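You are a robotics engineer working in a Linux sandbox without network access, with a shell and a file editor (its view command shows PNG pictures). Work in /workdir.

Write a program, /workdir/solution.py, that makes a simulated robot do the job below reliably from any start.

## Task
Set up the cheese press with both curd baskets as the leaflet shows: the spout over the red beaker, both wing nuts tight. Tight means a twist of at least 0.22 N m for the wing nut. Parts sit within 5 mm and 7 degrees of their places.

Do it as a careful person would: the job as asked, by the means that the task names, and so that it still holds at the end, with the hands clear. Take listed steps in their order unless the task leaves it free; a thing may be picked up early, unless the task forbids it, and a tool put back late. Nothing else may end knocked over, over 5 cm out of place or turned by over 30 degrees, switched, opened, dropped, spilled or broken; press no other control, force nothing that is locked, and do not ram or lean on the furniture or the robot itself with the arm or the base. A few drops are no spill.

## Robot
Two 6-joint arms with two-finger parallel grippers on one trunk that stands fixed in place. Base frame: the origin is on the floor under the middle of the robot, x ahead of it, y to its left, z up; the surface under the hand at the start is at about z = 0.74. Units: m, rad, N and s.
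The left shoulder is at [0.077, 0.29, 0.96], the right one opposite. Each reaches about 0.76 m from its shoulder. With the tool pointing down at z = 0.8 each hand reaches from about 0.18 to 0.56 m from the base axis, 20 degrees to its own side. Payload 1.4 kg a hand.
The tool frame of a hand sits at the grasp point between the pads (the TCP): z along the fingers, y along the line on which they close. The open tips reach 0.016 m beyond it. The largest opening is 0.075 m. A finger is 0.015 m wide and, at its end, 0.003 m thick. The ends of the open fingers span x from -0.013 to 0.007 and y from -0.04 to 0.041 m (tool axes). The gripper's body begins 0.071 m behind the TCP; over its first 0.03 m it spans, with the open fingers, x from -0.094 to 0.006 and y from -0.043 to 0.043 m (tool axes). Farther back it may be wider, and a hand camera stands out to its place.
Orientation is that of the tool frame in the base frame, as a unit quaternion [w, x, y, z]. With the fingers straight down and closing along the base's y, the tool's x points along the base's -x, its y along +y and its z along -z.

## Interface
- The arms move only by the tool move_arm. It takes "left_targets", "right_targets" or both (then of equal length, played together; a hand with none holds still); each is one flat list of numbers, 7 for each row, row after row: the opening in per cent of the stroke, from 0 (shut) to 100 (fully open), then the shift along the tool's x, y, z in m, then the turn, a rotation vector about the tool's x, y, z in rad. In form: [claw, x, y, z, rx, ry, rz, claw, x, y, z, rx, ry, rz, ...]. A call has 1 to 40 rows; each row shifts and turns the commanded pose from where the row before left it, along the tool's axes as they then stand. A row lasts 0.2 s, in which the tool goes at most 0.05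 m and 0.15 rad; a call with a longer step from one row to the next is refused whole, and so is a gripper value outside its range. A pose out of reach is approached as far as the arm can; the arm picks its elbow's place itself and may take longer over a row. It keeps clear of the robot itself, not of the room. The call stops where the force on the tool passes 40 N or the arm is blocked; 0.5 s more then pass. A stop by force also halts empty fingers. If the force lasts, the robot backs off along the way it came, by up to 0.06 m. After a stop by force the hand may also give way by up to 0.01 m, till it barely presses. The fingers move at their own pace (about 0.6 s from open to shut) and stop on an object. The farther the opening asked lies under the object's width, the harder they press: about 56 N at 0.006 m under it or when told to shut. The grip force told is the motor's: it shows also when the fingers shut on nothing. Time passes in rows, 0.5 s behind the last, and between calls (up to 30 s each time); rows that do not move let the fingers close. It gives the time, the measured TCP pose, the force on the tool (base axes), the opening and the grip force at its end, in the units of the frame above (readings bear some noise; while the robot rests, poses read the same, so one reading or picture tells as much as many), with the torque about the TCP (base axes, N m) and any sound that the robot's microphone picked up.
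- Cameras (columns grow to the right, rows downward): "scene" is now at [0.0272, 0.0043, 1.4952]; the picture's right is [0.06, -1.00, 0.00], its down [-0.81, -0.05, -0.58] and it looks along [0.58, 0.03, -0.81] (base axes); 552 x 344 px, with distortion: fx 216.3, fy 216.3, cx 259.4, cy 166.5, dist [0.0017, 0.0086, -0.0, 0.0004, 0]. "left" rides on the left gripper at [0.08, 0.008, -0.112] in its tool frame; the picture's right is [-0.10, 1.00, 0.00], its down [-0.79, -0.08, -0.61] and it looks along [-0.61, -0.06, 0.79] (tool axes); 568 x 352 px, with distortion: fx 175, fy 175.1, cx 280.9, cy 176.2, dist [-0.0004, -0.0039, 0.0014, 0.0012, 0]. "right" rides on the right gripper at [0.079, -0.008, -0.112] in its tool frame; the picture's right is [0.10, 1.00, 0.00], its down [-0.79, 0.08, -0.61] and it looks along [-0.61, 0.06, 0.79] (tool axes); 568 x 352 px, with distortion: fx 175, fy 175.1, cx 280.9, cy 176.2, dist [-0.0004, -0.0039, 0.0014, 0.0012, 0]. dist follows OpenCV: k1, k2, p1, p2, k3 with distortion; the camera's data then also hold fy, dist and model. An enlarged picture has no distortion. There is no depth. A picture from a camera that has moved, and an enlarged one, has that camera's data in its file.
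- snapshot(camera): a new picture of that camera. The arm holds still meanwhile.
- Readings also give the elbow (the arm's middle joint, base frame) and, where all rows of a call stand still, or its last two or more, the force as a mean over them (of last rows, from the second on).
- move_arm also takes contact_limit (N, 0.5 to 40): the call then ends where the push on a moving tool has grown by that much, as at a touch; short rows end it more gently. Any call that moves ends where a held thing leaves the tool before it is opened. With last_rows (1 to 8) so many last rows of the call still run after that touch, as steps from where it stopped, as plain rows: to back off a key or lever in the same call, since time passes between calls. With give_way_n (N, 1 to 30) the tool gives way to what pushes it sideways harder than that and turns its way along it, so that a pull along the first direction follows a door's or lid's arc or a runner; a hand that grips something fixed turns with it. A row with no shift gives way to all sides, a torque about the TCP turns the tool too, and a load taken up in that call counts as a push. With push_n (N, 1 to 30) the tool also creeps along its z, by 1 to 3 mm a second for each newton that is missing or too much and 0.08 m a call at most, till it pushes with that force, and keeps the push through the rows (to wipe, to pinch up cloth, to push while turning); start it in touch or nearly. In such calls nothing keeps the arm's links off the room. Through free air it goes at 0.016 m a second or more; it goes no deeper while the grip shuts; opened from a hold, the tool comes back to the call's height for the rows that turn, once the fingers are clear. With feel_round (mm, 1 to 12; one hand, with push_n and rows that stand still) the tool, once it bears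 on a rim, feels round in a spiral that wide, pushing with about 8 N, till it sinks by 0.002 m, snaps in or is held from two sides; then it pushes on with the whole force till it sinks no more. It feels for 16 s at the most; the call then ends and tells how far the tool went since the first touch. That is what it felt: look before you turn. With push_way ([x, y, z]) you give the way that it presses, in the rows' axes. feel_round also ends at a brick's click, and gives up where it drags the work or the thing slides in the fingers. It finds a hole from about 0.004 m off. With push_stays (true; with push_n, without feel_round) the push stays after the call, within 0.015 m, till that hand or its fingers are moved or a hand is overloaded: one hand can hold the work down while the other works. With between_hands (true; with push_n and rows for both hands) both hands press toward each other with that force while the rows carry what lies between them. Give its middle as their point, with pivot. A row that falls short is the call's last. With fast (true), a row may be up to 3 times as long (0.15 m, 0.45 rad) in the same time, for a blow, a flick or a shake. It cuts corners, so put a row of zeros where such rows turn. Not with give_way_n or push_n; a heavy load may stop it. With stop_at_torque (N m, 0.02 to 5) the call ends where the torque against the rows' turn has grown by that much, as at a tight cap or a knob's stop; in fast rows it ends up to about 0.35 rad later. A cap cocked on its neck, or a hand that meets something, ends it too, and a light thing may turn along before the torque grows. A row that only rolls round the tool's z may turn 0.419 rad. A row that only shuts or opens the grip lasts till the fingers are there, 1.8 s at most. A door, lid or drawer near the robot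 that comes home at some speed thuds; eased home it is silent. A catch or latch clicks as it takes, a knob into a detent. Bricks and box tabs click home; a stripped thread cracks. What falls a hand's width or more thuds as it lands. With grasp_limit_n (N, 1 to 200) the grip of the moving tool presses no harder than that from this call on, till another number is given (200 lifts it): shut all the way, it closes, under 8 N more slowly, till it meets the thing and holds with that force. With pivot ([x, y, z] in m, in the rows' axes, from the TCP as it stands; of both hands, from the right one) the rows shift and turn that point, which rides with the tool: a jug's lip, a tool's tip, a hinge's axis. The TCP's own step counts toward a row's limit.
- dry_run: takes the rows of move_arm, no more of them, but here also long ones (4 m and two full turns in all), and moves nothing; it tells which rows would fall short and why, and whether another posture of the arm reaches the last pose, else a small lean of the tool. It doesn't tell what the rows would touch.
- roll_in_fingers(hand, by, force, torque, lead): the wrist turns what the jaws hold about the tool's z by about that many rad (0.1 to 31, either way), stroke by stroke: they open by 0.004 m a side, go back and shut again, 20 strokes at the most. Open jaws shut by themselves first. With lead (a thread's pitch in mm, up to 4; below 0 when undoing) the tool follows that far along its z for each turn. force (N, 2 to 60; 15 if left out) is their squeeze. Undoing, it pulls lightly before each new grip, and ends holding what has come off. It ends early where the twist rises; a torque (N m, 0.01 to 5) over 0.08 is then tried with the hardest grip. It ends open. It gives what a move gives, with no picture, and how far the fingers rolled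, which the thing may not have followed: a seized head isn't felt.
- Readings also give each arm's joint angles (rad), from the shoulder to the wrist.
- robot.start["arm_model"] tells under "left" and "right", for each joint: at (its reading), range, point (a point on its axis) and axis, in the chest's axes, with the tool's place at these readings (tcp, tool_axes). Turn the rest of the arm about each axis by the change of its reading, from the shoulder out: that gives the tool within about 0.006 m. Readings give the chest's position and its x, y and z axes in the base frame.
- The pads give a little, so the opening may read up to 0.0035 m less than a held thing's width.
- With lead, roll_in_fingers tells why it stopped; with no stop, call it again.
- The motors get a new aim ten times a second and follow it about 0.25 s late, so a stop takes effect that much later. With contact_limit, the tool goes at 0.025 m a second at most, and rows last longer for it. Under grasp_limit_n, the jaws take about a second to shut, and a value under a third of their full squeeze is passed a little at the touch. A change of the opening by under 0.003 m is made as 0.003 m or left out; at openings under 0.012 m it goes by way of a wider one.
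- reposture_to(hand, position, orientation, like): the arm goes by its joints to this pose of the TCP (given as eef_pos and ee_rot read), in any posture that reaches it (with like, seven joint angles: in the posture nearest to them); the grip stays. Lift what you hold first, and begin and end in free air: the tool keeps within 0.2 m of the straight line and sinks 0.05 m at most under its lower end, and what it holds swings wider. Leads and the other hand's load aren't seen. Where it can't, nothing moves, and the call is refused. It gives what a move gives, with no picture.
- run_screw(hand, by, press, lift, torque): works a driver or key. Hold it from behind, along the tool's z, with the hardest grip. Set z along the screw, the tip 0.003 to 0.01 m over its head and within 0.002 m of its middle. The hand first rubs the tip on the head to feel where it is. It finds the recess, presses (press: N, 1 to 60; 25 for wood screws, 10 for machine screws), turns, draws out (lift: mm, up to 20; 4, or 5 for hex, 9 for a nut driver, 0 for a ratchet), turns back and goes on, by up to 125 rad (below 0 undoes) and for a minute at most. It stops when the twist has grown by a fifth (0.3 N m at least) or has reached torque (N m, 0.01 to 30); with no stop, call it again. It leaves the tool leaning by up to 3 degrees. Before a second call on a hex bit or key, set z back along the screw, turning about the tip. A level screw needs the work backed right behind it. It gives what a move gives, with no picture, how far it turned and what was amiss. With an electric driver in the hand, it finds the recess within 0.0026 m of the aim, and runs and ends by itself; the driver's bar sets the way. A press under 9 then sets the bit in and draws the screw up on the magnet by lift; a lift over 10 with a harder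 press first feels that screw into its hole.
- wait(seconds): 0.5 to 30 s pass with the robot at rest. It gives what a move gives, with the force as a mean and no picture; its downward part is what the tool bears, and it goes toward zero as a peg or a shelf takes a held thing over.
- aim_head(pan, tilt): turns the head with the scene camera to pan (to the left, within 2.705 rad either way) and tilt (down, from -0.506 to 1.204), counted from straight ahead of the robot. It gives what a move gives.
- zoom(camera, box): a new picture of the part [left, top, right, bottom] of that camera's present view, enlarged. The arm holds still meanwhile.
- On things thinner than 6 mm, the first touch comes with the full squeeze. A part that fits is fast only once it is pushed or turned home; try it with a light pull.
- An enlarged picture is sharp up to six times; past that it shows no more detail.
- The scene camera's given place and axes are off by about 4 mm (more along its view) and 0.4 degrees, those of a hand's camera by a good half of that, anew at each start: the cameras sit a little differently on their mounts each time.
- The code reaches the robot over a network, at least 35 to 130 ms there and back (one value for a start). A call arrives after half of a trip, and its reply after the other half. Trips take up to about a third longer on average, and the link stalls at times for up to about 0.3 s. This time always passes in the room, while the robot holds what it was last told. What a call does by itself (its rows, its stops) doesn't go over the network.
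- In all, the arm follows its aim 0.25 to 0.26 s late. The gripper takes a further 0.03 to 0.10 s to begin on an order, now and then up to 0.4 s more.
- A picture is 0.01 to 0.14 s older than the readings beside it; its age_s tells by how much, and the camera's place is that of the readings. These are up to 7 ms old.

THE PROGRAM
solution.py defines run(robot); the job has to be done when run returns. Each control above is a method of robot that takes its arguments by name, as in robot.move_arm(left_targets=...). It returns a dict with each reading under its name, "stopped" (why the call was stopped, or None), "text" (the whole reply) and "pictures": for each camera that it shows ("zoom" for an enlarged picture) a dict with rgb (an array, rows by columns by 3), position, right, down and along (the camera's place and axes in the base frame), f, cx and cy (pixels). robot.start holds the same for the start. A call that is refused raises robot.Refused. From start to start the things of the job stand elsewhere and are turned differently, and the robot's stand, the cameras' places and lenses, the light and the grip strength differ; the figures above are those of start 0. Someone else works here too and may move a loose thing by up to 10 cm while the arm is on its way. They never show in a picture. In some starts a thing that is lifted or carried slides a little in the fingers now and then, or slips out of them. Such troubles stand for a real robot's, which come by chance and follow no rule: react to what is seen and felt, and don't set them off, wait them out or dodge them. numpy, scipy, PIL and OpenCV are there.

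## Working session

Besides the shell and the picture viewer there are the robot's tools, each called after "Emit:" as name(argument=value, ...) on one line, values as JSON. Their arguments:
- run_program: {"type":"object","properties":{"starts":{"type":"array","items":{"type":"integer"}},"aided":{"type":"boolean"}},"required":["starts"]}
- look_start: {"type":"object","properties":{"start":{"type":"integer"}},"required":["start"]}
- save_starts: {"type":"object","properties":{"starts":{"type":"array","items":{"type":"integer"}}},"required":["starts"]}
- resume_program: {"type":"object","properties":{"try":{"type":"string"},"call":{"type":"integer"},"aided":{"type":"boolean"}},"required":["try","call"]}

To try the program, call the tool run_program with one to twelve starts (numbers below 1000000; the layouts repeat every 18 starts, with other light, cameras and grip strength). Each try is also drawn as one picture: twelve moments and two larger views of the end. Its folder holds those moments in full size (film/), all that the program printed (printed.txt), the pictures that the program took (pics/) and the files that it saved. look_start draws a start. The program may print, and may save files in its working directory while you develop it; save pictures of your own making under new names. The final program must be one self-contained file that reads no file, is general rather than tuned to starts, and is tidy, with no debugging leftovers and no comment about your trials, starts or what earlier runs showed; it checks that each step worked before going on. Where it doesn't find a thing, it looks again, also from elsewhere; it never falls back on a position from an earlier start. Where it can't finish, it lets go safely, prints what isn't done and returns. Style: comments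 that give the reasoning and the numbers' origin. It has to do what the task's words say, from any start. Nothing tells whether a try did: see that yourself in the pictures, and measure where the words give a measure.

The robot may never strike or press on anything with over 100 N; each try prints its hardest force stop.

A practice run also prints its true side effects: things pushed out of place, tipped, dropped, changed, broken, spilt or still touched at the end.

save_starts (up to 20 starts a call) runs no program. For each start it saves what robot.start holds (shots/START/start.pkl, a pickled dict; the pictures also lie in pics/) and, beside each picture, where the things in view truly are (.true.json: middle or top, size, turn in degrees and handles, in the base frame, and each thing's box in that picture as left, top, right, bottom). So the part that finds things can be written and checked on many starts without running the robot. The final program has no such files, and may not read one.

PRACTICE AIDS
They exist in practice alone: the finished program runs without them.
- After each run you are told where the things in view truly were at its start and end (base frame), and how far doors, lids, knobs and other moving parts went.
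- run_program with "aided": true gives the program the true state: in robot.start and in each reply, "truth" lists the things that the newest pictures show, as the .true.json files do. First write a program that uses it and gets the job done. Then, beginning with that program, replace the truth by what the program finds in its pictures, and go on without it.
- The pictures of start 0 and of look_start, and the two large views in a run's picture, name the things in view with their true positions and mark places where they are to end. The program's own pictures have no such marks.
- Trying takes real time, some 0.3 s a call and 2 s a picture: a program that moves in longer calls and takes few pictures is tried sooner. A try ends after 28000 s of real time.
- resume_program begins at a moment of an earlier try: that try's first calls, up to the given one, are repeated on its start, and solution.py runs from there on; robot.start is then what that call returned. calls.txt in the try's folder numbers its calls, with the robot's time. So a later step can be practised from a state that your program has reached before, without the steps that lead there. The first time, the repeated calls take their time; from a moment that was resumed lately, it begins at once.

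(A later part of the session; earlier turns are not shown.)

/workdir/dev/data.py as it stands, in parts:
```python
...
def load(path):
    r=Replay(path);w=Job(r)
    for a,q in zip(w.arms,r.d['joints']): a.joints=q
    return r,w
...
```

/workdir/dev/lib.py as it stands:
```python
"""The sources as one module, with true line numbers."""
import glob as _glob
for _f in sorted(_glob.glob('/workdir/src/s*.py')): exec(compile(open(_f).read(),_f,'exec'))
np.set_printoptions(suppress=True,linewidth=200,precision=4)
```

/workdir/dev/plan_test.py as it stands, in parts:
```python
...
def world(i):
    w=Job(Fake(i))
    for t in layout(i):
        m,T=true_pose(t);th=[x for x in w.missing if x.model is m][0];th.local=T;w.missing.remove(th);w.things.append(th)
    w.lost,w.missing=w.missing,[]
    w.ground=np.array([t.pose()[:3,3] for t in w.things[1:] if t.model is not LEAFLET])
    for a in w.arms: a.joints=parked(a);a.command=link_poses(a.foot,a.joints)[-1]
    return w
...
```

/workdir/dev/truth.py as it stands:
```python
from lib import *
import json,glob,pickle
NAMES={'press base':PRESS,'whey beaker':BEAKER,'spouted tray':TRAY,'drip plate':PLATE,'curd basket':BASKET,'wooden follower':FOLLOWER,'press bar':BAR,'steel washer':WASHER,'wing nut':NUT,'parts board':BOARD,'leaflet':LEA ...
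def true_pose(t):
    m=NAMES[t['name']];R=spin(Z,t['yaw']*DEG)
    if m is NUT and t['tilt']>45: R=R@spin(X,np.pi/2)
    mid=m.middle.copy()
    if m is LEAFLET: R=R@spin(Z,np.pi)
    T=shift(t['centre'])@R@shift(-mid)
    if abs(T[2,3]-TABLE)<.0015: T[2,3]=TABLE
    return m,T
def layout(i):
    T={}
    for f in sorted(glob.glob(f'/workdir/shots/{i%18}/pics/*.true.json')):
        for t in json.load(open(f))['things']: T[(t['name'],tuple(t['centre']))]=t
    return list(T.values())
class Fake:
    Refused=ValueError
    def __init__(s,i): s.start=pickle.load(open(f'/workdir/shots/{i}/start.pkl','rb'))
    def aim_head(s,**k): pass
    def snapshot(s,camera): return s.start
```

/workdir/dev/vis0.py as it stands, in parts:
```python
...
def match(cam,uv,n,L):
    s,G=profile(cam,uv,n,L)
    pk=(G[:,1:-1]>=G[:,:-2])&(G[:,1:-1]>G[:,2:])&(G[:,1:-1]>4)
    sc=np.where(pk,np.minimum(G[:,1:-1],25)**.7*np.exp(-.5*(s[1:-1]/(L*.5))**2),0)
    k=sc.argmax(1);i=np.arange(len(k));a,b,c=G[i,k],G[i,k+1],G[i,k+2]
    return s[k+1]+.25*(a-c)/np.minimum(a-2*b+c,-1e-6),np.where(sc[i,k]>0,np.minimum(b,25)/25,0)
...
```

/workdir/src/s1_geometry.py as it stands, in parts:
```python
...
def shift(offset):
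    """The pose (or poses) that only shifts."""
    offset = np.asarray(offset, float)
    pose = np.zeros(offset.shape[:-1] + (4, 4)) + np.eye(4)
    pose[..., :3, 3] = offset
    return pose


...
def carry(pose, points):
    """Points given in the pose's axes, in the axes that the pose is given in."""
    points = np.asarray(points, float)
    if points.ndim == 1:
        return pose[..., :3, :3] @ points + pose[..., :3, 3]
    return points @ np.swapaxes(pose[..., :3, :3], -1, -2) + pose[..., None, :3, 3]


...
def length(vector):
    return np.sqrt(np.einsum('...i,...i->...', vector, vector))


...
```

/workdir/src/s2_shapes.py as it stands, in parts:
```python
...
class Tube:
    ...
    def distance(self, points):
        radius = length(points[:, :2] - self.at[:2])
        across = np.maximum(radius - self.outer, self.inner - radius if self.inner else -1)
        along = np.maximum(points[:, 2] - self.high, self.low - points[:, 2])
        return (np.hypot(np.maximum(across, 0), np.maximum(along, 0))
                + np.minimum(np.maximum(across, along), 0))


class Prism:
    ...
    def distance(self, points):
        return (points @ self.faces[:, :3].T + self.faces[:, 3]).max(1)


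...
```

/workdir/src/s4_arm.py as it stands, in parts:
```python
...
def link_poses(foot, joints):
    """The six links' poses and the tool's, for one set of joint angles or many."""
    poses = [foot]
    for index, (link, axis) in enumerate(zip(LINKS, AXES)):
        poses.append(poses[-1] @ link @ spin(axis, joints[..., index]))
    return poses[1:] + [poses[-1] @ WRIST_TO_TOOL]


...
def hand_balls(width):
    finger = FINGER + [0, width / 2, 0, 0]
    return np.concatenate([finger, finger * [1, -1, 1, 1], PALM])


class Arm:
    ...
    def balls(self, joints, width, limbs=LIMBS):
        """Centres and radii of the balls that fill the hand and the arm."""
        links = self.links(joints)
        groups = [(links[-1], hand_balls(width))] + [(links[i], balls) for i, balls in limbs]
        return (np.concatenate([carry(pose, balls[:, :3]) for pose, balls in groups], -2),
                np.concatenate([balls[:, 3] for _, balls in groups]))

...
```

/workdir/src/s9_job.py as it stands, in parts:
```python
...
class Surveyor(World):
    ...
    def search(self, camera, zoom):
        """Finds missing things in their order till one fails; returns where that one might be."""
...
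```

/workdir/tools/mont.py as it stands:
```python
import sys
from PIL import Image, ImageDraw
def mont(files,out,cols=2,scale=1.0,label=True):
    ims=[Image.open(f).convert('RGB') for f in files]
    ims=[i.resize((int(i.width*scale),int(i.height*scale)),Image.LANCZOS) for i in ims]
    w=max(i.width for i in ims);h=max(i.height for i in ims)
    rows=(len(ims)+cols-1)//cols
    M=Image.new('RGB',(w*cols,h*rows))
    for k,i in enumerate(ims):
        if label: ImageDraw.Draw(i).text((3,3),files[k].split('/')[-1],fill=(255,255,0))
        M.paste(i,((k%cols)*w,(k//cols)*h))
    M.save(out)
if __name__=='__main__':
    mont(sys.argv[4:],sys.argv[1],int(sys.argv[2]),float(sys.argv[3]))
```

```bash
cd /workdir && cut -c1-230 runs/034_start7/log.txt; cat > dev/t23.py <<'E'
from truth import *
from collections import Counter
from plan_test import world
w=world(7)
data=[d for s in(7,1) for d in pickle.load(open(f'/workdir/runs/034_start{s}/map.pkl','rb'))]
print(Counter((d[4][:50], d[3] is not None and d[3]>0) for d in data))
names=['fin']*(2*len(FINGER))+['palm']*12+['motor']*2+['stalk']*4+['cam']+['wrist']*3+['fore']*5+['upper']*2
rows=[]
for side,op,q,k,why in data:
    if k is None or k<=0 or 'body' not in why: continue
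    arm=w.arms[side=='right'];qq=(q[k]+q[k-1])/2
    c,r=arm.balls(qq,op*.00075);ds=CHASSIS.distance(c-[0,0,TABLE])-r
    db=length(c[:-7,:2]-arm.foot[:2,3])-r[:-7]
    rows.append((ds.min(),names[ds.argmin()],*c[ds.argmin()],db.min(),names[db.argmin()],c[db.argmin(),2]))
for nm in set(names):
    v=np.array([r[0] for r in rows if r[1]==nm and r[5]>.09]);
    if len(v): print(nm,len(v),np.percentile(v*1e3,[0,10,50,90,100]).round())
print('base')
for r in sorted(rows,key=lambda r:r[7]):
    if r[0]>.018: print(f'slab {r[0]*1e3:.0f} {r[1]} base {r[5]*1e3:.0f} {r[6]} z {r[7]:.2f}',end=' | ')
E
python dev/t23.py | cut -c1-6000
```

```text
[ 513    73s  127] home [ 2.1 -1.2  2.5] [-0.3  0.2  0.1] ['clock: 73.4', "left joints allow a turn about the tool's z of: [2.094, -2.094]"]
[ 514    77s  129] above [-1.6 -1.1  2.3] [-0.1  0.6 -0.2] ['clock: 76.8', "left joints allow a turn about the tool's z of: [2.618, -1.571]"]
[ 515    79s  131] blocked [-9.5  0.2 36.6] [-0.1  0.6 -0. ] ['clock: 78.8', "left hand out of reach, approached as far as the arm can: row 7 (row 7: the arm would meet the robot's body; short by 0.006 m and 0.0 rad)", "left joint
[ 516    80s  132] after [-0.3 -1.  -3.5] [ 0.3 -0.5  0.2] ['clock: 80.0', "left joints allow a turn about the tool's z of: [2.618, -1.571]"]
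[ 517    81s  133] after [ 0.1 -0.9 -4.1] [ 0.3 -0.6  0.2] ['clock: 80.9', "left joints allow a turn about the tool's z of: [2.618, -1.571]"]
[ 518    82s  133] after [ 0.6 -0.4 -3.4] [ 0.3 -0.6  0.1] ['clock: 81.9', "left joints allow a turn about the tool's z of: [2.618, -1.571]"]
[ 519    84s  135] blocked [-9.6  0.  36.9] [ 0.1 -0.1  0.1] ['clock: 83.9', "left hand out of reach, approached as far as the arm can: row 7 (row 7: the arm would meet the robot's body; short by 0.007 m and 0.0 rad)", "left joint
[ 520    85s  136] reposture moved [ 0.  -0.1  0.1] [0. 0. 0.] clock: 84.7
left_eef_pos: [0.1802, 0.1097, 0.878]
left_ee_rot: [-0.128, 0.214, 0.968, 0.029]
left_force: [0.6, 0.5, 0.6]
left_moment: [-0.01, -0.04, 0.01]
left_width: 0.075
left_grasp_force: 0.0
left_
[ 521    86s  136] after [-0.   0.  -2.7] [ 0.4 -0.4 -0. ] ['clock: 85.8', "left joints allow a turn about the tool's z of: [2.618, -1.571]"]
[ 522    87s  137] after [-0.2 -0.5 -2.9] [ 0.3 -0.4  0.1] ['clock: 86.8', "left joints allow a turn about the tool's z of: [2.618, -1.571]"]
[ 523    88s  138] after [-0.3 -0.4 -3. ] [ 0.3 -0.5  0.1] ['clock: 87.8', "left joints allow a turn about the tool's z of: [2.618, -1.571]"]
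Counter({("the arm would meet the robot's body", True): 718, ('every row is in reach', False): 282})
fin 302 [-5. -3.  5. 20. 27.]
palm 37 [ 4. 10. 16. 21. 23.]
motor 1 [-6. -6. -6. -6. -6.]
wrist 2 [-0.  0.  1.  1.  2.]
cam 139 [-20. -18. -13.  -4.  10.]
stalk 1 [-7. -7. -7. -7. -7.]
base
slab 25 fin base 131 fin z 0.80 | slab 23 fin base 134 fin z 0.80 | slab 22 palm base 171 fin z 0.81 | slab 20 fin base 136 fin z 0.84 | slab 20 palm base 219 palm z 0.84 | slab 24 fin base 158 fin z 0.85 | slab 21 fin base 260 cam z 0.86 | slab 21 palm base 205 cam z 0.87 | slab 21 fin base 262 cam z 0.88 | slab 19 palm base 118 palm z 0.90 | slab 23 palm base 119 palm z 0.90 | slab 22 cam base 26 cam z 0.90 | slab 20 fin base 112 cam z 0.90 | slab 25 cam base 25 cam z 0.91 | slab 20 palm base 84 cam z 0.91 | slab 33 cam base 49 cam z 0.91 | slab 51 fin base 69 fin z 0.92 | slab 34 fin base 59 cam z 0.92 | slab 21 fin base 116 palm z 0.92 | slab 20 fin base 198 cam z 0.93 | slab 19 fin base 98 palm z 0.93 | slab 19 fin base 103 palm z 0.93 | slab 18 fin base 91 cam z 0.93 | slab 52 cam base 50 cam z 0.93 | slab 19 fin base 270 cam z 0.93 | slab 19 palm base 109 cam z 0.94 | slab 44 palm base 57 cam z 0.94 | slab 23 fin base 121 palm z 0.94 | slab 22 fin base 101 palm z 0.94 | slab 61 cam base 49 cam z 0.94 | slab 25 fin base 130 palm z 0.94 | slab 23 fin base 109 cam z 0.94 | slab 38 fin base 42 cam z 0.94 | slab 26 fin base 40 cam z 0.95 | slab 48 fin base 62 cam z 0.95 | slab 21 fin base 266 cam z 0.95 | slab 21 fin base 61 cam z 0.95 | slab 23 palm base 130 cam z 0.95 | slab 40 fin base 56 cam z 0.95 | slab 41 fin base 47 cam z 0.95 | slab 20 fin base 121 palm z 0.95 | slab 26 fin base 207 cam z 0.95 | slab 42 fin base 63 cam z 0.95 | slab 40 fin base 53 cam z 0.95 | slab 19 fin base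 158 palm z 0.95 | slab 21 fin base 106 cam z 0.95 | slab 31 fin base 60 cam z 0.95 | slab 22 palm base 54 cam z 0.96 | slab 22 fin base 269 cam z 0.96 | slab 32 fin base 75 fin z 0.96 | slab 65 fin base 63 cam z 0.96 | slab 18 fin base 79 fin z 0.96 | slab 19 palm base 141 cam z 0.96 | slab 53 fin base 65 cam z 0.96 | slab 22 palm base 58 cam z 0.96 | slab 20 fin base 290 wrist z 0.96 | slab 80 cam base 67 cam z 0.96 | slab 46 fin base 75 fin z 0.96 | slab 20 fin base 266 cam z 0.96 | slab 45 fin base 41 cam z 0.96 | slab 84 cam base 51 cam z 0.97 | slab 28 fin base 79 fin z 0.97 | slab 68 fin base 63 cam z 0.97 | slab 20 fin base 141 cam z 0.97 | slab 29 fin base 64 cam z 0.97 | slab 22 fin base 242 cam z 0.97 | slab 23 fin base 194 cam z 0.97 | slab 24 fin base 133 cam z 0.97 | slab 68 fin base 56 cam z 0.97 | slab 45 fin base 59 cam z 0.97 | slab 34 fin base 76 fin z 0.97 | slab 48 fin base 42 cam z 0.97 | slab 64 fin base 51 cam z 0.97 | slab 92 cam base 66 cam z 0.97 | slab 20 palm base 123 cam z 0.98 | slab 45 fin base 73 fin z 0.98 | slab 22 fin base 52 cam z 0.98 | slab 40 fin base 74 fin z 0.98 | slab 80 fin base 55 cam z 0.98 | slab 21 fin base 82 cam z 0.98 | slab 44 fin base 74 palm z 0.98 | slab 19 fin base 95 cam z 0.98 | slab 26 fin base 47 cam z 0.98 | slab 29 fin base 47 cam z 0.98 | slab 46 fin base 73 fin z 0.99 | slab 51 fin base 73 fin z 0.99 | slab 24 fin base 161 cam z 0.99 | slab 78 fin base 42 cam z 0.99 | slab 42 fin base 53 cam z 0.99 | slab 56 fin base 47 cam z 0.99 | slab 66 fin base 81 palm z 0.99 | slab 50 fin base 53 cam z 0.99 | slab 95 fin base 54 cam z 0.99 | slab 110 cam base 38 cam z 0.99 | slab 24 fin base 31 cam z 0.99 | slab 25 fin base 103 cam z 0.99 | slab 97 fin base 44 cam z 0.99 | slab 24 fin base 47 cam z 0.99 | slab 112 cam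 base 41 cam z 0.99 | slab 76 fin base 33 cam z 1.00 | slab 41 fin base 40 cam z 1.00 | slab 19 fin base 49 cam z 1.00 | slab 116 cam base 39 cam z 1.00 | slab 51 fin base 80 palm z 1.00 | slab 20 fin base 135 cam z 1.00 | slab 62 fin base 63 fin z 1.00 | slab 22 fin base 169 cam z 1.00 | slab 26 fin base 35 cam z 1.00 | slab 119 fin base 44 cam z 1.00 | slab 53 fin base 48 cam z 1.00 | slab 98 fin base 35 cam z 1.00 | slab 48 fin base 78 palm z 1.00 | slab 28 fin base 51 cam z 1.00 | slab 79 fin base 41 cam z 1.00 | slab 18 fin base 133 cam z 1.00 | slab 25 fin base 84 cam z 1.01 | slab 24 fin base 148 cam z 1.01 | slab 47 fin base 43 cam z 1.01 | slab 26 fin base 113 cam z 1.01 | slab 70 fin base 62 palm z 1.01 | slab 22 fin base 122 cam z 1.01 | slab 130 cam base 17 cam z 1.01 | slab 56 fin base 74 palm z 1.01 | slab 46 fin base 31 cam z 1.02 | slab 23 fin base 201 cam z 1.02 | slab 51 fin base 32 cam z 1.02 | slab 79 fin base 60 fin z 1.02 | slab 27 fin base 122 cam z 1.02 | slab 26 fin base 117 cam z 1.02 | slab 76 fin base 31 cam z 1.02 | slab 87 fin base 48 fin z 1.02 | slab 50 fin base 33 cam z 1.02 | slab 22 fin base 41 cam z 1.02 | slab 21 fin base 112 cam z 1.02 | slab 69 fin base 57 palm z 1.03 | slab 37 fin base 34 cam z 1.03 | slab 49 fin base 26 cam z 1.03 | slab 82 fin base 29 cam z 1.03 | slab 59 fin base 26 cam z 1.03 | slab 22 fin base 40 cam z 1.03 | slab 72 fin base 10 cam z 1.03 | slab 42 fin base 19 cam z 1.04 | slab 67 fin base 20 stalk z 1.04 | slab 48 fin base 18 cam z 1.04 | slab 23 fin base 43 cam z 1.05 | slab 38 fin base 46 cam z 1.06 | slab 41 fin base 14 cam z 1.06 | slab 75 fin base -12 cam z 1.06 | slab 30 fin base 37 wrist z 1.06 | slab 30 fin base 54 wrist z 1.07 | slab 40 fin base 58 wrist z 1.07 | slab 44 fin base 49 wrist z 1.07 | slab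 82 fin base 45 cam z 1.07 | slab 36 fin base 53 wrist z 1.07 | slab 65 fin base 10 cam z 1.08 | slab 90 fin base 56 cam z 1.09 | slab 58 fin base 25 wrist z 1.09 | slab 85 fin base 35 wrist z 1.10 | slab 18 cam base 77 wrist z 1.10 | slab 57 fin base 58 wrist z 1.10 | slab 78 fin base 48 wrist z 1.11 | slab 32 cam base 33 wrist z 1.12 | slab 107 cam base 29 wrist z 1.12 | slab 105 cam base 24 wrist z 1.12 | slab 44 cam base 21 wrist z 1.12 | slab 44 cam base 55 wrist z 1.13 | slab 49 cam base 50 wrist z 1.13 | slab 56 cam base 12 wrist z 1.14 | slab 91 fin base 18 wrist z 1.14 | slab 63 cam base 39 wrist z 1.14 | slab 67 cam base 27 wrist z 1.15 | slab 69 cam base 40 wrist z 1.15 | slab 78 cam base 38 wrist z 1.16 | slab 82 cam base 43 wrist z 1.17 | slab 92 cam base 25 wrist z 1.17 | slab 94 cam base 30 wrist z 1.18 | slab 100 cam base 39 wrist z 1.18 | 
```

```bash
cd /workdir && cat > dev/t24.py <<'E'
from truth import *
from scipy.optimize import least_squares
data=[d for s in(7,1) for d in pickle.load(open(f'/workdir/runs/034_start{s}/map.pkl','rb'))]
foot=shift([.06,.3,.96]);mir=np.array([-1,1,1,1,-1,-1])
B=[];F=[]
for side,op,q,k,why in data:
    q=q if side=='left' else q*mir
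    if k is None: F.append((q[-1],op))
    elif k>0: B.append(((q[k]+q[k-1])/2,op))
qb=np.array([b[0] for b in B]);qf=np.array([b[0] for b in F]);ob=np.array([b[1] for b in B])
Lb=link_poses(foot,qb);Lf=link_poses(foot,qf)
def sdbox(p,lo,hi):
    d=np.maximum(lo-p,p-hi);return length(np.maximum(d,0))+np.minimum(d.max(-1),0)
def seg(p,a,b):
    t=(((p-a)*(b-a)).sum(-1)/((b-a)**2).sum(-1)).clip(0,1);return length(p-a-t[...,None]*(b-a))
def dist(x,L,parts=False):
    x=x*1e-3
    balls=x[8:].reshape(-1,3);c=np.stack([balls[:,0],0*balls[:,0],balls[:,1]],1);r=balls[:,2]
    P=carry(L[-1],c)
    d1=sdbox(P,np.array([-.4,-x[0],x[1]]),np.array([.1625,x[0],x[2]]))-r
    d2=seg(P,np.array([.06,.3,.86]),np.array([.06,.3,x[3]]))-r-x[4]
    d3=seg(P,carry(L[1],[0,0,x[5]])[:,None],carry(L[1],[0,0,x[6]])[:,None])-r-x[7]
    D=np.stack([d1.min(1),d2.min(1),d3.min(1)],1)
    return D if parts else D.min(1)
for K in (3,6):
    x0=np.r_[432,796,860,960,60,0,200,50,np.ravel([(-10-34*min(1,k/(K-1)*2),-150*k/(K-1),25+20*min(1,k/(K-1)*2)) for k in range(K)])].astype(float)
    res=least_squares(lambda x:np.r_[dist(x,Lb)*1e3,np.minimum(dist(x,Lf)*1e3,0),(x-x0)*.03],x0,loss='soft_l1',f_scale=2)
    x=res.x;D=dist(x,Lb,True)*1e3;print(K,x[:8].round(),x[8:].reshape(-1,3).round().tolist())
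    for j in range(3):
        v=D.min(1)[D.argmin(1)==j];print(j,len(v),np.percentile(v,[0,5,50,95,100]).round(1) if len(v) else '')
    print('open',[np.median(D.min(1)[ob==o]).round(1) for o in(20,77)],'free min',np.sort(dist(x,Lf)*1e3)[:5].round())
E
python dev/t24.py
```

```text
3 [429. 807. 848. 995.  35. -13. 200.  40.] [[-13.0, -19.0, 49.0], [-29.0, -58.0, 68.0], [84.0, -115.0, 20.0]]
0 577 [-33.5 -12.    0.2  10.8  31.8]
1 4 [0.1 0.1 0.2 0.9 1. ]
2 137 [-26.7 -13.2   0.9   9.8  22.2]
open [np.float64(0.3), np.float64(0.2)] free min [-30. -17. -16. -13. -11.]
6 [429. 807. 848. 993.  36. -13. 200.  39.] [[-10.0, 0.0, 25.0], [-13.0, -19.0, 49.0], [-37.0, -60.0, 41.0], [-29.0, -58.0, 68.0], [-46.0, -119.0, 42.0], [84.0, -115.0, 20.0]]
0 577 [-33.6 -12.    0.2  10.8  31.8]
1 6 [-1.6 -1.5 -0.   2.2  2.7]
2 135 [-26.7 -13.1   0.8   9.9  22.5]
open [np.float64(0.3), np.float64(0.2)] free min [-30. -17. -16. -13. -11.]
```

```bash
cd /workdir && cat >> dev/t24.py <<'E'
E
sed -i '/^for K in/,$d' dev/t24.py && cat > dev/t25.py <<'E'
from t24 import *
import itertools
e=np.array([p for p in itertools.product(np.linspace(0,1,9),repeat=3) if sum(v in(0,1) for v in p)>=2])
def dist(x,L,parts=False):
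    x=x*1e-3
    c=[np.array([b[0],-b[2],b[3]])+e*np.array([b[1]-b[0],2*b[2],b[4]-b[3]]) for b in x[11:].reshape(-1,5)]
    r=np.r_[np.zeros(len(e)*len(c)),x[10]];c=np.concatenate(c+[[[x[8],0,x[9]]]])
    P=carry(L[-1],c)
    d1=sdbox(P,np.array([-.4,-x[0],x[1]]),np.array([.1625,x[0],x[2]]))-r
    d2=seg(P,np.array([.06,.3,.86]),np.array([.06,.3,x[3]]))-r-x[4]
    d3=seg(P,carry(L[1],[0,0,x[5]])[:,None],carry(L[1],[0,0,x[6]])[:,None])-r-x[7]
    D=np.stack([d1.min(1),d2.min(1),d3.min(1)],1)
    return (D,np.minimum(np.minimum(d1,d2),d3).argmin(1)//len(e)) if parts else D.min(1)
for boxes in ([-94,10,43,-100,16],[-94,10,43,-100,-40,-40,10,43,-60,16]):
    x0=np.r_[432,796,860,960,60,0,200,50,85,-120,15,boxes].astype(float)
    res=least_squares(lambda x:np.r_[dist(x,Lb)*1e3,np.minimum(dist(x,Lf)*1e3,0),(x-x0)*.03],x0,loss='soft_l1',f_scale=2)
    x=res.x;D,wh=dist(x,Lb,True);D=D*1e3;print(x[:11].round(),x[11:].reshape(-1,5).round().tolist())
    for j in range(3):
      for k in range(3):
        v=D.min(1)[(D.argmin(1)==j)&(wh==k)]
        if len(v): print(j,k,len(v),np.percentile(v,[0,5,50,95,100]).round(1))
    print('free min',np.sort(dist(x,Lf)*1e3)[:5].round())
E
python dev/t25.py
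```

```text
[ 432.  789.  867.  960.   49.    1.  200.   53.   80. -126.   12.] [[-43.0, 5.0, 51.0, -86.0, 4.0]]
0 0 419 [-23.  -11.2   0.1  10.9  51.8]
0 1 159 [-9.3 -4.7 -0.1 11.5 30.2]
1 1 6 [-6.2 -5.5 -0.3 10.9 13.2]
2 0 36 [-11.9  -8.7  -0.4   8.6  34. ]
2 1 98 [-14.5 -11.9   1.2   9.2  11. ]
free min [-11. -10.  -9.  -8.  -6.]
[ 429.  789.  861.  986.   39.   -6.  200.   47.   82. -122.   15.] [[-85.0, 6.0, 60.0, -78.0, -43.0], [-11.0, 6.0, 44.0, -58.0, 12.0]]
0 0 119 [-8.  -4.3  0.2  8.1 11.7]
0 1 302 [-4.7 -2.7 -0.1  3.7 19.7]
0 2 158 [-9.9 -5.8 -0.1  9.6 30.4]
2 0 30 [-5.6 -5.2 -0.9  9.1 13.7]
2 1 5 [-2.4 -2.4 -1.   1.6  1.8]
2 2 104 [-14.2 -10.4   2.    9.3  18.5]
free min [-10.  -8.  -6.  -5.  -4.]
```

```bash
cd /workdir && cat > dev/t26.py <<'E'
from t24 import *
names=np.array(['fin']*(2*len(FINGER))+['palm']*12+['motor']*2+['stalk']*4+['cam'])
def dist(x,L,parts=False):
    x=x*1e-3
    H=hand_balls(.075);H[-1]=[x[8],x[11],x[9],x[10]]
    P=carry(L[-1],H[:,:3]);r=H[:,3]+np.where(names=='fin',x[12],np.where(names=='palm',x[13],0))
    d1=sdbox(P,np.array([-.4,-x[0],x[1]]),np.array([.1625,x[0],x[2]]))-r
    d2=seg(P,np.array([.06,.3,.86]),np.array([.06,.3,x[3]]))-r-x[4]
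    d3=seg(P,carry(L[1],[x[14],0,x[5]])[:,None],carry(L[1],[x[14],0,x[6]])[:,None])-r-x[7]
    D=np.stack([d1.min(1),d2.min(1),d3.min(1)],1)
    return (D,names[np.minimum(np.minimum(d1,d2),d3).argmin(1)]) if parts else D.min(1)
x0=np.r_[432,796,860,960,60,0,200,50,85,-120,15,8,0,0,0].astype(float)
res=least_squares(lambda x:np.r_[dist(x,Lb)*1e3,np.minimum(dist(x,Lf)*1e3,0),(x-x0)*.03],x0,loss='soft_l1',f_scale=2)
x=res.x;D,wh=dist(x,Lb,True);D=D*1e3;print(x.round())
for j in range(3):
  for k in set(names):
    v=D.min(1)[(D.argmin(1)==j)&(wh==k)]
    if len(v): print(j,k,len(v),np.percentile(v,[0,5,50,95,100]).round(1))
print('free min',np.sort(dist(x,Lf)*1e3)[:5].round())
E
python dev/t26.py
```

```text
[ 432.  797.  857.  955.   38.   -7.  200.   47.   87. -121.   14.    8.    1.   -5.   -2.]
0 cam 154 [-6.3 -3.5  0.1  3.8 30.1]
0 stalk 3 [-6.1 -6.  -5.7  0.   0.7]
0 fin 418 [-6.4 -2.7 -0.1  3.4 19.1]
2 cam 102 [-13.4  -5.9   0.1   3.9   4.4]
2 motor 1 [-0.9 -0.9 -0.9 -0.9 -0.9]
2 stalk 9 [-13.5 -12.9  -2.5  11.6  12.1]
2 fin 29 [-2.  -1.4  1.   4.7  5.5]
2 palm 2 [-1.8 -0.7  9.7 20.2 21.3]
free min [-9. -9. -8. -3. -3.]
```

```bash
cd /workdir
for r in runs/030_start* runs/031_start*; do echo -n "${r#runs/}: "; grep '== moved' $r/log.txt | sed -E 's/^\[ *([0-9]+).*== moved ([a-z]{3})[a-z ]* off seat \[ *([^]]*)\].*/\1 \2 \3/' | awk '{printf "%s%s %.1f | ",$1,$2,sqrt($3*$3+$4*$4)}' | cut -c1-330; echo; done
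```

```text
030_start1: 123bea 0.2 | 172tra 0.2 | 217bas 1.4 | 265fol 1.1 | 312dri 2.1 | 364bas 1.1 | 411fol 0.8 | 485bar 0.4 | 530was 1.0 | 575was 0.9 | 616win 0.9 | 681win 0.9 | 1333win 1.0 | 

030_start3: 121bea 2.8 | 171tra 1.0 | 217bas 1.1 | 261fol 0.4 | 301dri 1.7 | 353bas 1.2 | 405fol 1.9 | 446bar 0.9 | 512bar 0.8 | 623was 1.4 | 674was 1.2 | 

031_start0: 
031_start10: 
031_start13: 122bea 0.8 | 177tra 1.0 | 223bas 1.3 | 278fol 1.2 | 334dri 2.2 | 385bas 0.6 | 444fol 0.9 | 503bar 0.8 | 567bar 0.4 | 661was 0.2 | 764was 1.1 | 804win 2.3 | 

031_start17: 
031_start2: 186bea 0.3 | 228tra 1.2 | 269bas 1.0 | 329fol 1.0 | 372dri 0.3 | 418bas 0.3 | 463fol 1.0 | 574bar 0.9 | 626was 0.9 | 677was 0.6 | 739win 0.4 | 

031_start3: 394bea 2.1 | 463tra 1.2 | 528bas 2.4 | 594fol 4.0 | 661fol 2.4 | 734dri 4.3 | 790dri 4.1 | 846dri 4.2 | 902dri 4.7 | 971dri 4.1 | 1053dri 4.2 | 1110dri 4.7 | 1173dri 3.7 | 1237dri 4.4 | 1373dri 6.7 | 1963dri 6.8 | 2447dri 7.7 | 2509dri 7.3 | 2565dri 7.9 | 2619dri 7.4 | 2684dri 7.7 | 

031_start7: 149bea 0.8 | 201tra 0.7 | 250bas 0.9 | 307fol 0.4 | 366dri 1.2 | 409bas 0.9 | 462fol 0.6 | 528bar 0.4 | 595bar 4.3 | 664bar 0.6 | 850was 5.0 | 

031_start8: 134bea 1.1 | 181tra 0.6 | 229bas 2.3 | 286fol 3.3 | 333dri 0.8 | 383bas 1.2 | 437fol 0.4 | 484bar 0.4 | 566bar 1.4 | 614was 1.5 | 659was 0.6 | 768win 1.8 | 
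```

```bash
cd /workdir && rm -f view/*; python tools/mont.py view/d.png 2 1.0 runs/031_start13/fits/{0824,0831,0855,0878}.jpg; grep -E '^(8[3-8][0-9]) ' runs/031_start13/calls.txt | awk '{printf "%s:%s ",$1,$4}'
```

```text
830:move_arm 831:zoom 832:zoom 833:move_arm 834:move_arm 835:move_arm 836:move_arm 837:move_arm 838:move_arm 839:move_arm 840:move_arm 841:move_arm 842:move_arm 843:move_arm 844:move_arm 845:move_arm 846:move_arm 847:move_arm 848:move_arm 849:move_arm 850:move_arm 851:move_arm 852:move_arm 853:move_arm 854:move_arm 855:zoom 856:zoom 857:move_arm 858:move_arm 859:move_arm 860:move_arm 861:move_arm 862:move_arm 863:move_arm 864:move_arm 865:move_arm 866:move_arm 867:move_arm 868:move_arm 869:move_arm 870:move_arm 871:move_arm 872:move_arm 873:zoom 874:wait 875:zoom 876:wait 877:zoom 878:wait 879:zoom 880:move_arm 881:move_arm 882:move_arm 883:move_arm 884:zoom 885:zoom 886:zoom 887:zoom 888:zoom 889:zoom 
```

View /workdir/view/d.png

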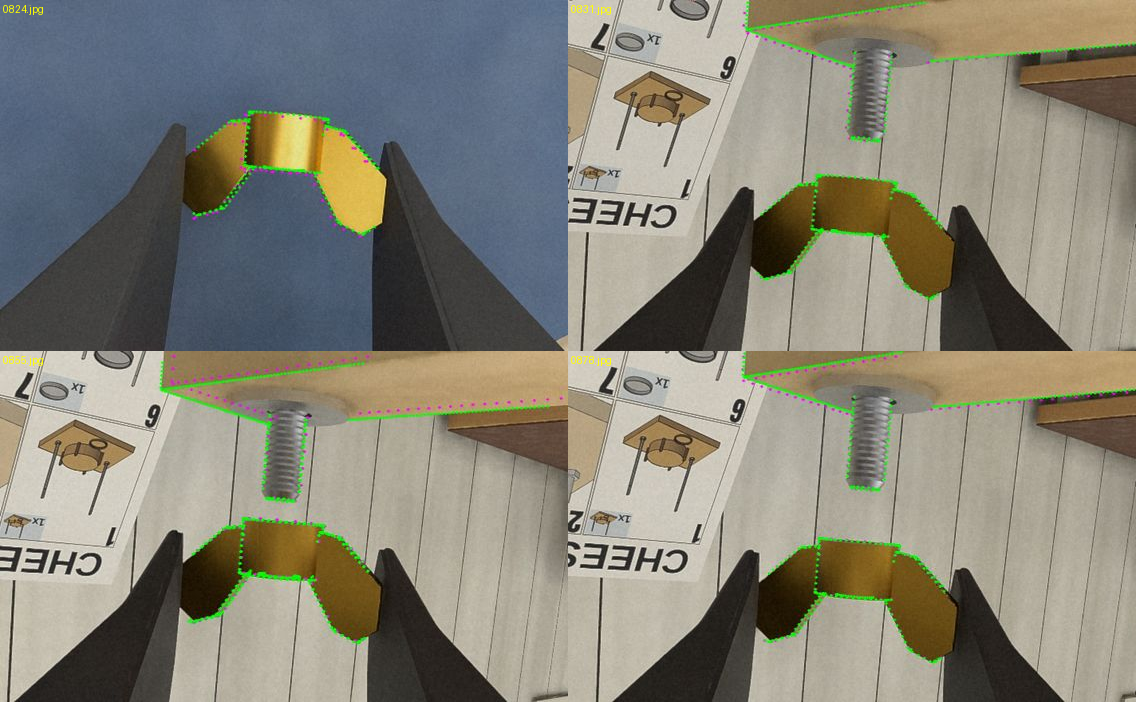

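```bash
cd /workdir && cat > tools/stat_place.py <<'E'
import re,sys,glob,numpy as np
rows=[]
for d in sys.argv[1:]:
    calls={int(l.split()[0]):l.split()[3] for l in open(d+'/calls.txt') if l[0].isdigit()};cur=None
    for l in open(d+'/log.txt'):
        m=re.match(r'\[ *(\d+) +\d+s +\d+\] (.*)',l)
        if not m: continue
        n,t=int(m[1]),m[2]
        if t.startswith('>> move'): cur=dict(name=t[8:11],to='press' in t,tr=0,low=0,lean=re.search(r'lean (\S+)',t)[1])
        elif cur and t.startswith('travel') and 'q [ 1.5' not in t and 'q [-1.5' not in t and 'q [-1.49' not in t and 'q [ 1.49' not in t and 'q [ 1.51' not in t: cur['q']=np.array(t.split('q [')[1].strip('] \n').split(),float);cur['n']=n;cur['low']=0
        elif cur and t.startswith('lower'): cur['low']+=1
        elif cur and (t.startswith('== moved') or t.startswith('!!')):
            if cur['to'] and cur['name'] in('bar','was','win') and 'q' in cur: rows.append((cur['q'][2],cur['name'],cur['lean'],n-cur['n'],cur['low'],sum(calls.get(k)=='wait' for k in range(cur['n'],n)),d.split('/')[-1],'FAIL' if t[0]=='!' else ''))
            cur=None
for r in sorted(rows): print('q3 %.2f %s lean %s calls %d lowers %d waits %d %s %s'%r)
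E
python tools/stat_place.py runs/030_start{1,3} runs/031_start{2,7,8,13}
```

```text
q3 -0.77 bar lean 50>50 calls 49 lowers 2 waits 1 031_start7 
q3 -0.72 was lean 45>55 calls 169 lowers 9 waits 7 031_start7 
q3 -0.70 bar lean 55>55 calls 49 lowers 2 waits 0 031_start7 
q3 -0.67 was lean 20>20 calls 28 lowers 2 waits 2 031_start8 
q3 -0.66 was lean 45>45 calls 31 lowers 2 waits 2 030_start1 
q3 -0.64 bar lean 45>45 calls 88 lowers 4 waits 8 031_start2 
q3 -0.61 bar lean 45>45 calls 47 lowers 2 waits 0 030_start3 
q3 -0.61 win lean -30>60 calls 55 lowers 2 waits 3 031_start13 FAIL
q3 -0.60 bar lean 35>35 calls 49 lowers 2 waits 2 030_start1 
q3 -0.60 was lean 35>35 calls 79 lowers 4 waits 0 031_start13 
q3 -0.60 was lean 40>40 calls 94 lowers 5 waits 8 030_start3 
q3 -0.58 was lean 20>20 calls 28 lowers 2 waits 0 030_start1 
q3 -0.58 win lean 40>-50 calls 37 lowers 2 waits 1 031_start2 
q3 -0.52 was lean 50>60 calls 82 lowers 5 waits 0 031_start13 
q3 -0.51 bar lean 30>30 calls 46 lowers 2 waits 0 031_start13 
q3 -0.47 bar lean 30>30 calls 63 lowers 2 waits 13 031_start8 
q3 -0.41 was lean 40>40 calls 16 lowers 1 waits 1 031_start7 FAIL
q3 -0.39 win lean 40>40 calls 47 lowers 3 waits 2 030_start1 
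q3 -0.33 was lean 30>30 calls 28 lowers 2 waits 0 031_start2 
q3 -0.33 win lean 43>-49 calls 3 lowers 0 waits 0 030_start3 FAIL
q3 -0.19 was lean 20>20 calls 28 lowers 2 waits 0 031_start8 
q3 -0.08 was lean 35>35 calls 32 lowers 2 waits 0 031_start2 
q3 -0.07 win lean 40>-48 calls 164 lowers 9 waits 1 030_start1 
q3 0.15 was lean 40>39 calls 26 lowers 2 waits 0 030_start3 
q3 0.55 win lean -26>64 calls 82 lowers 4 waits 6 031_start8 
```

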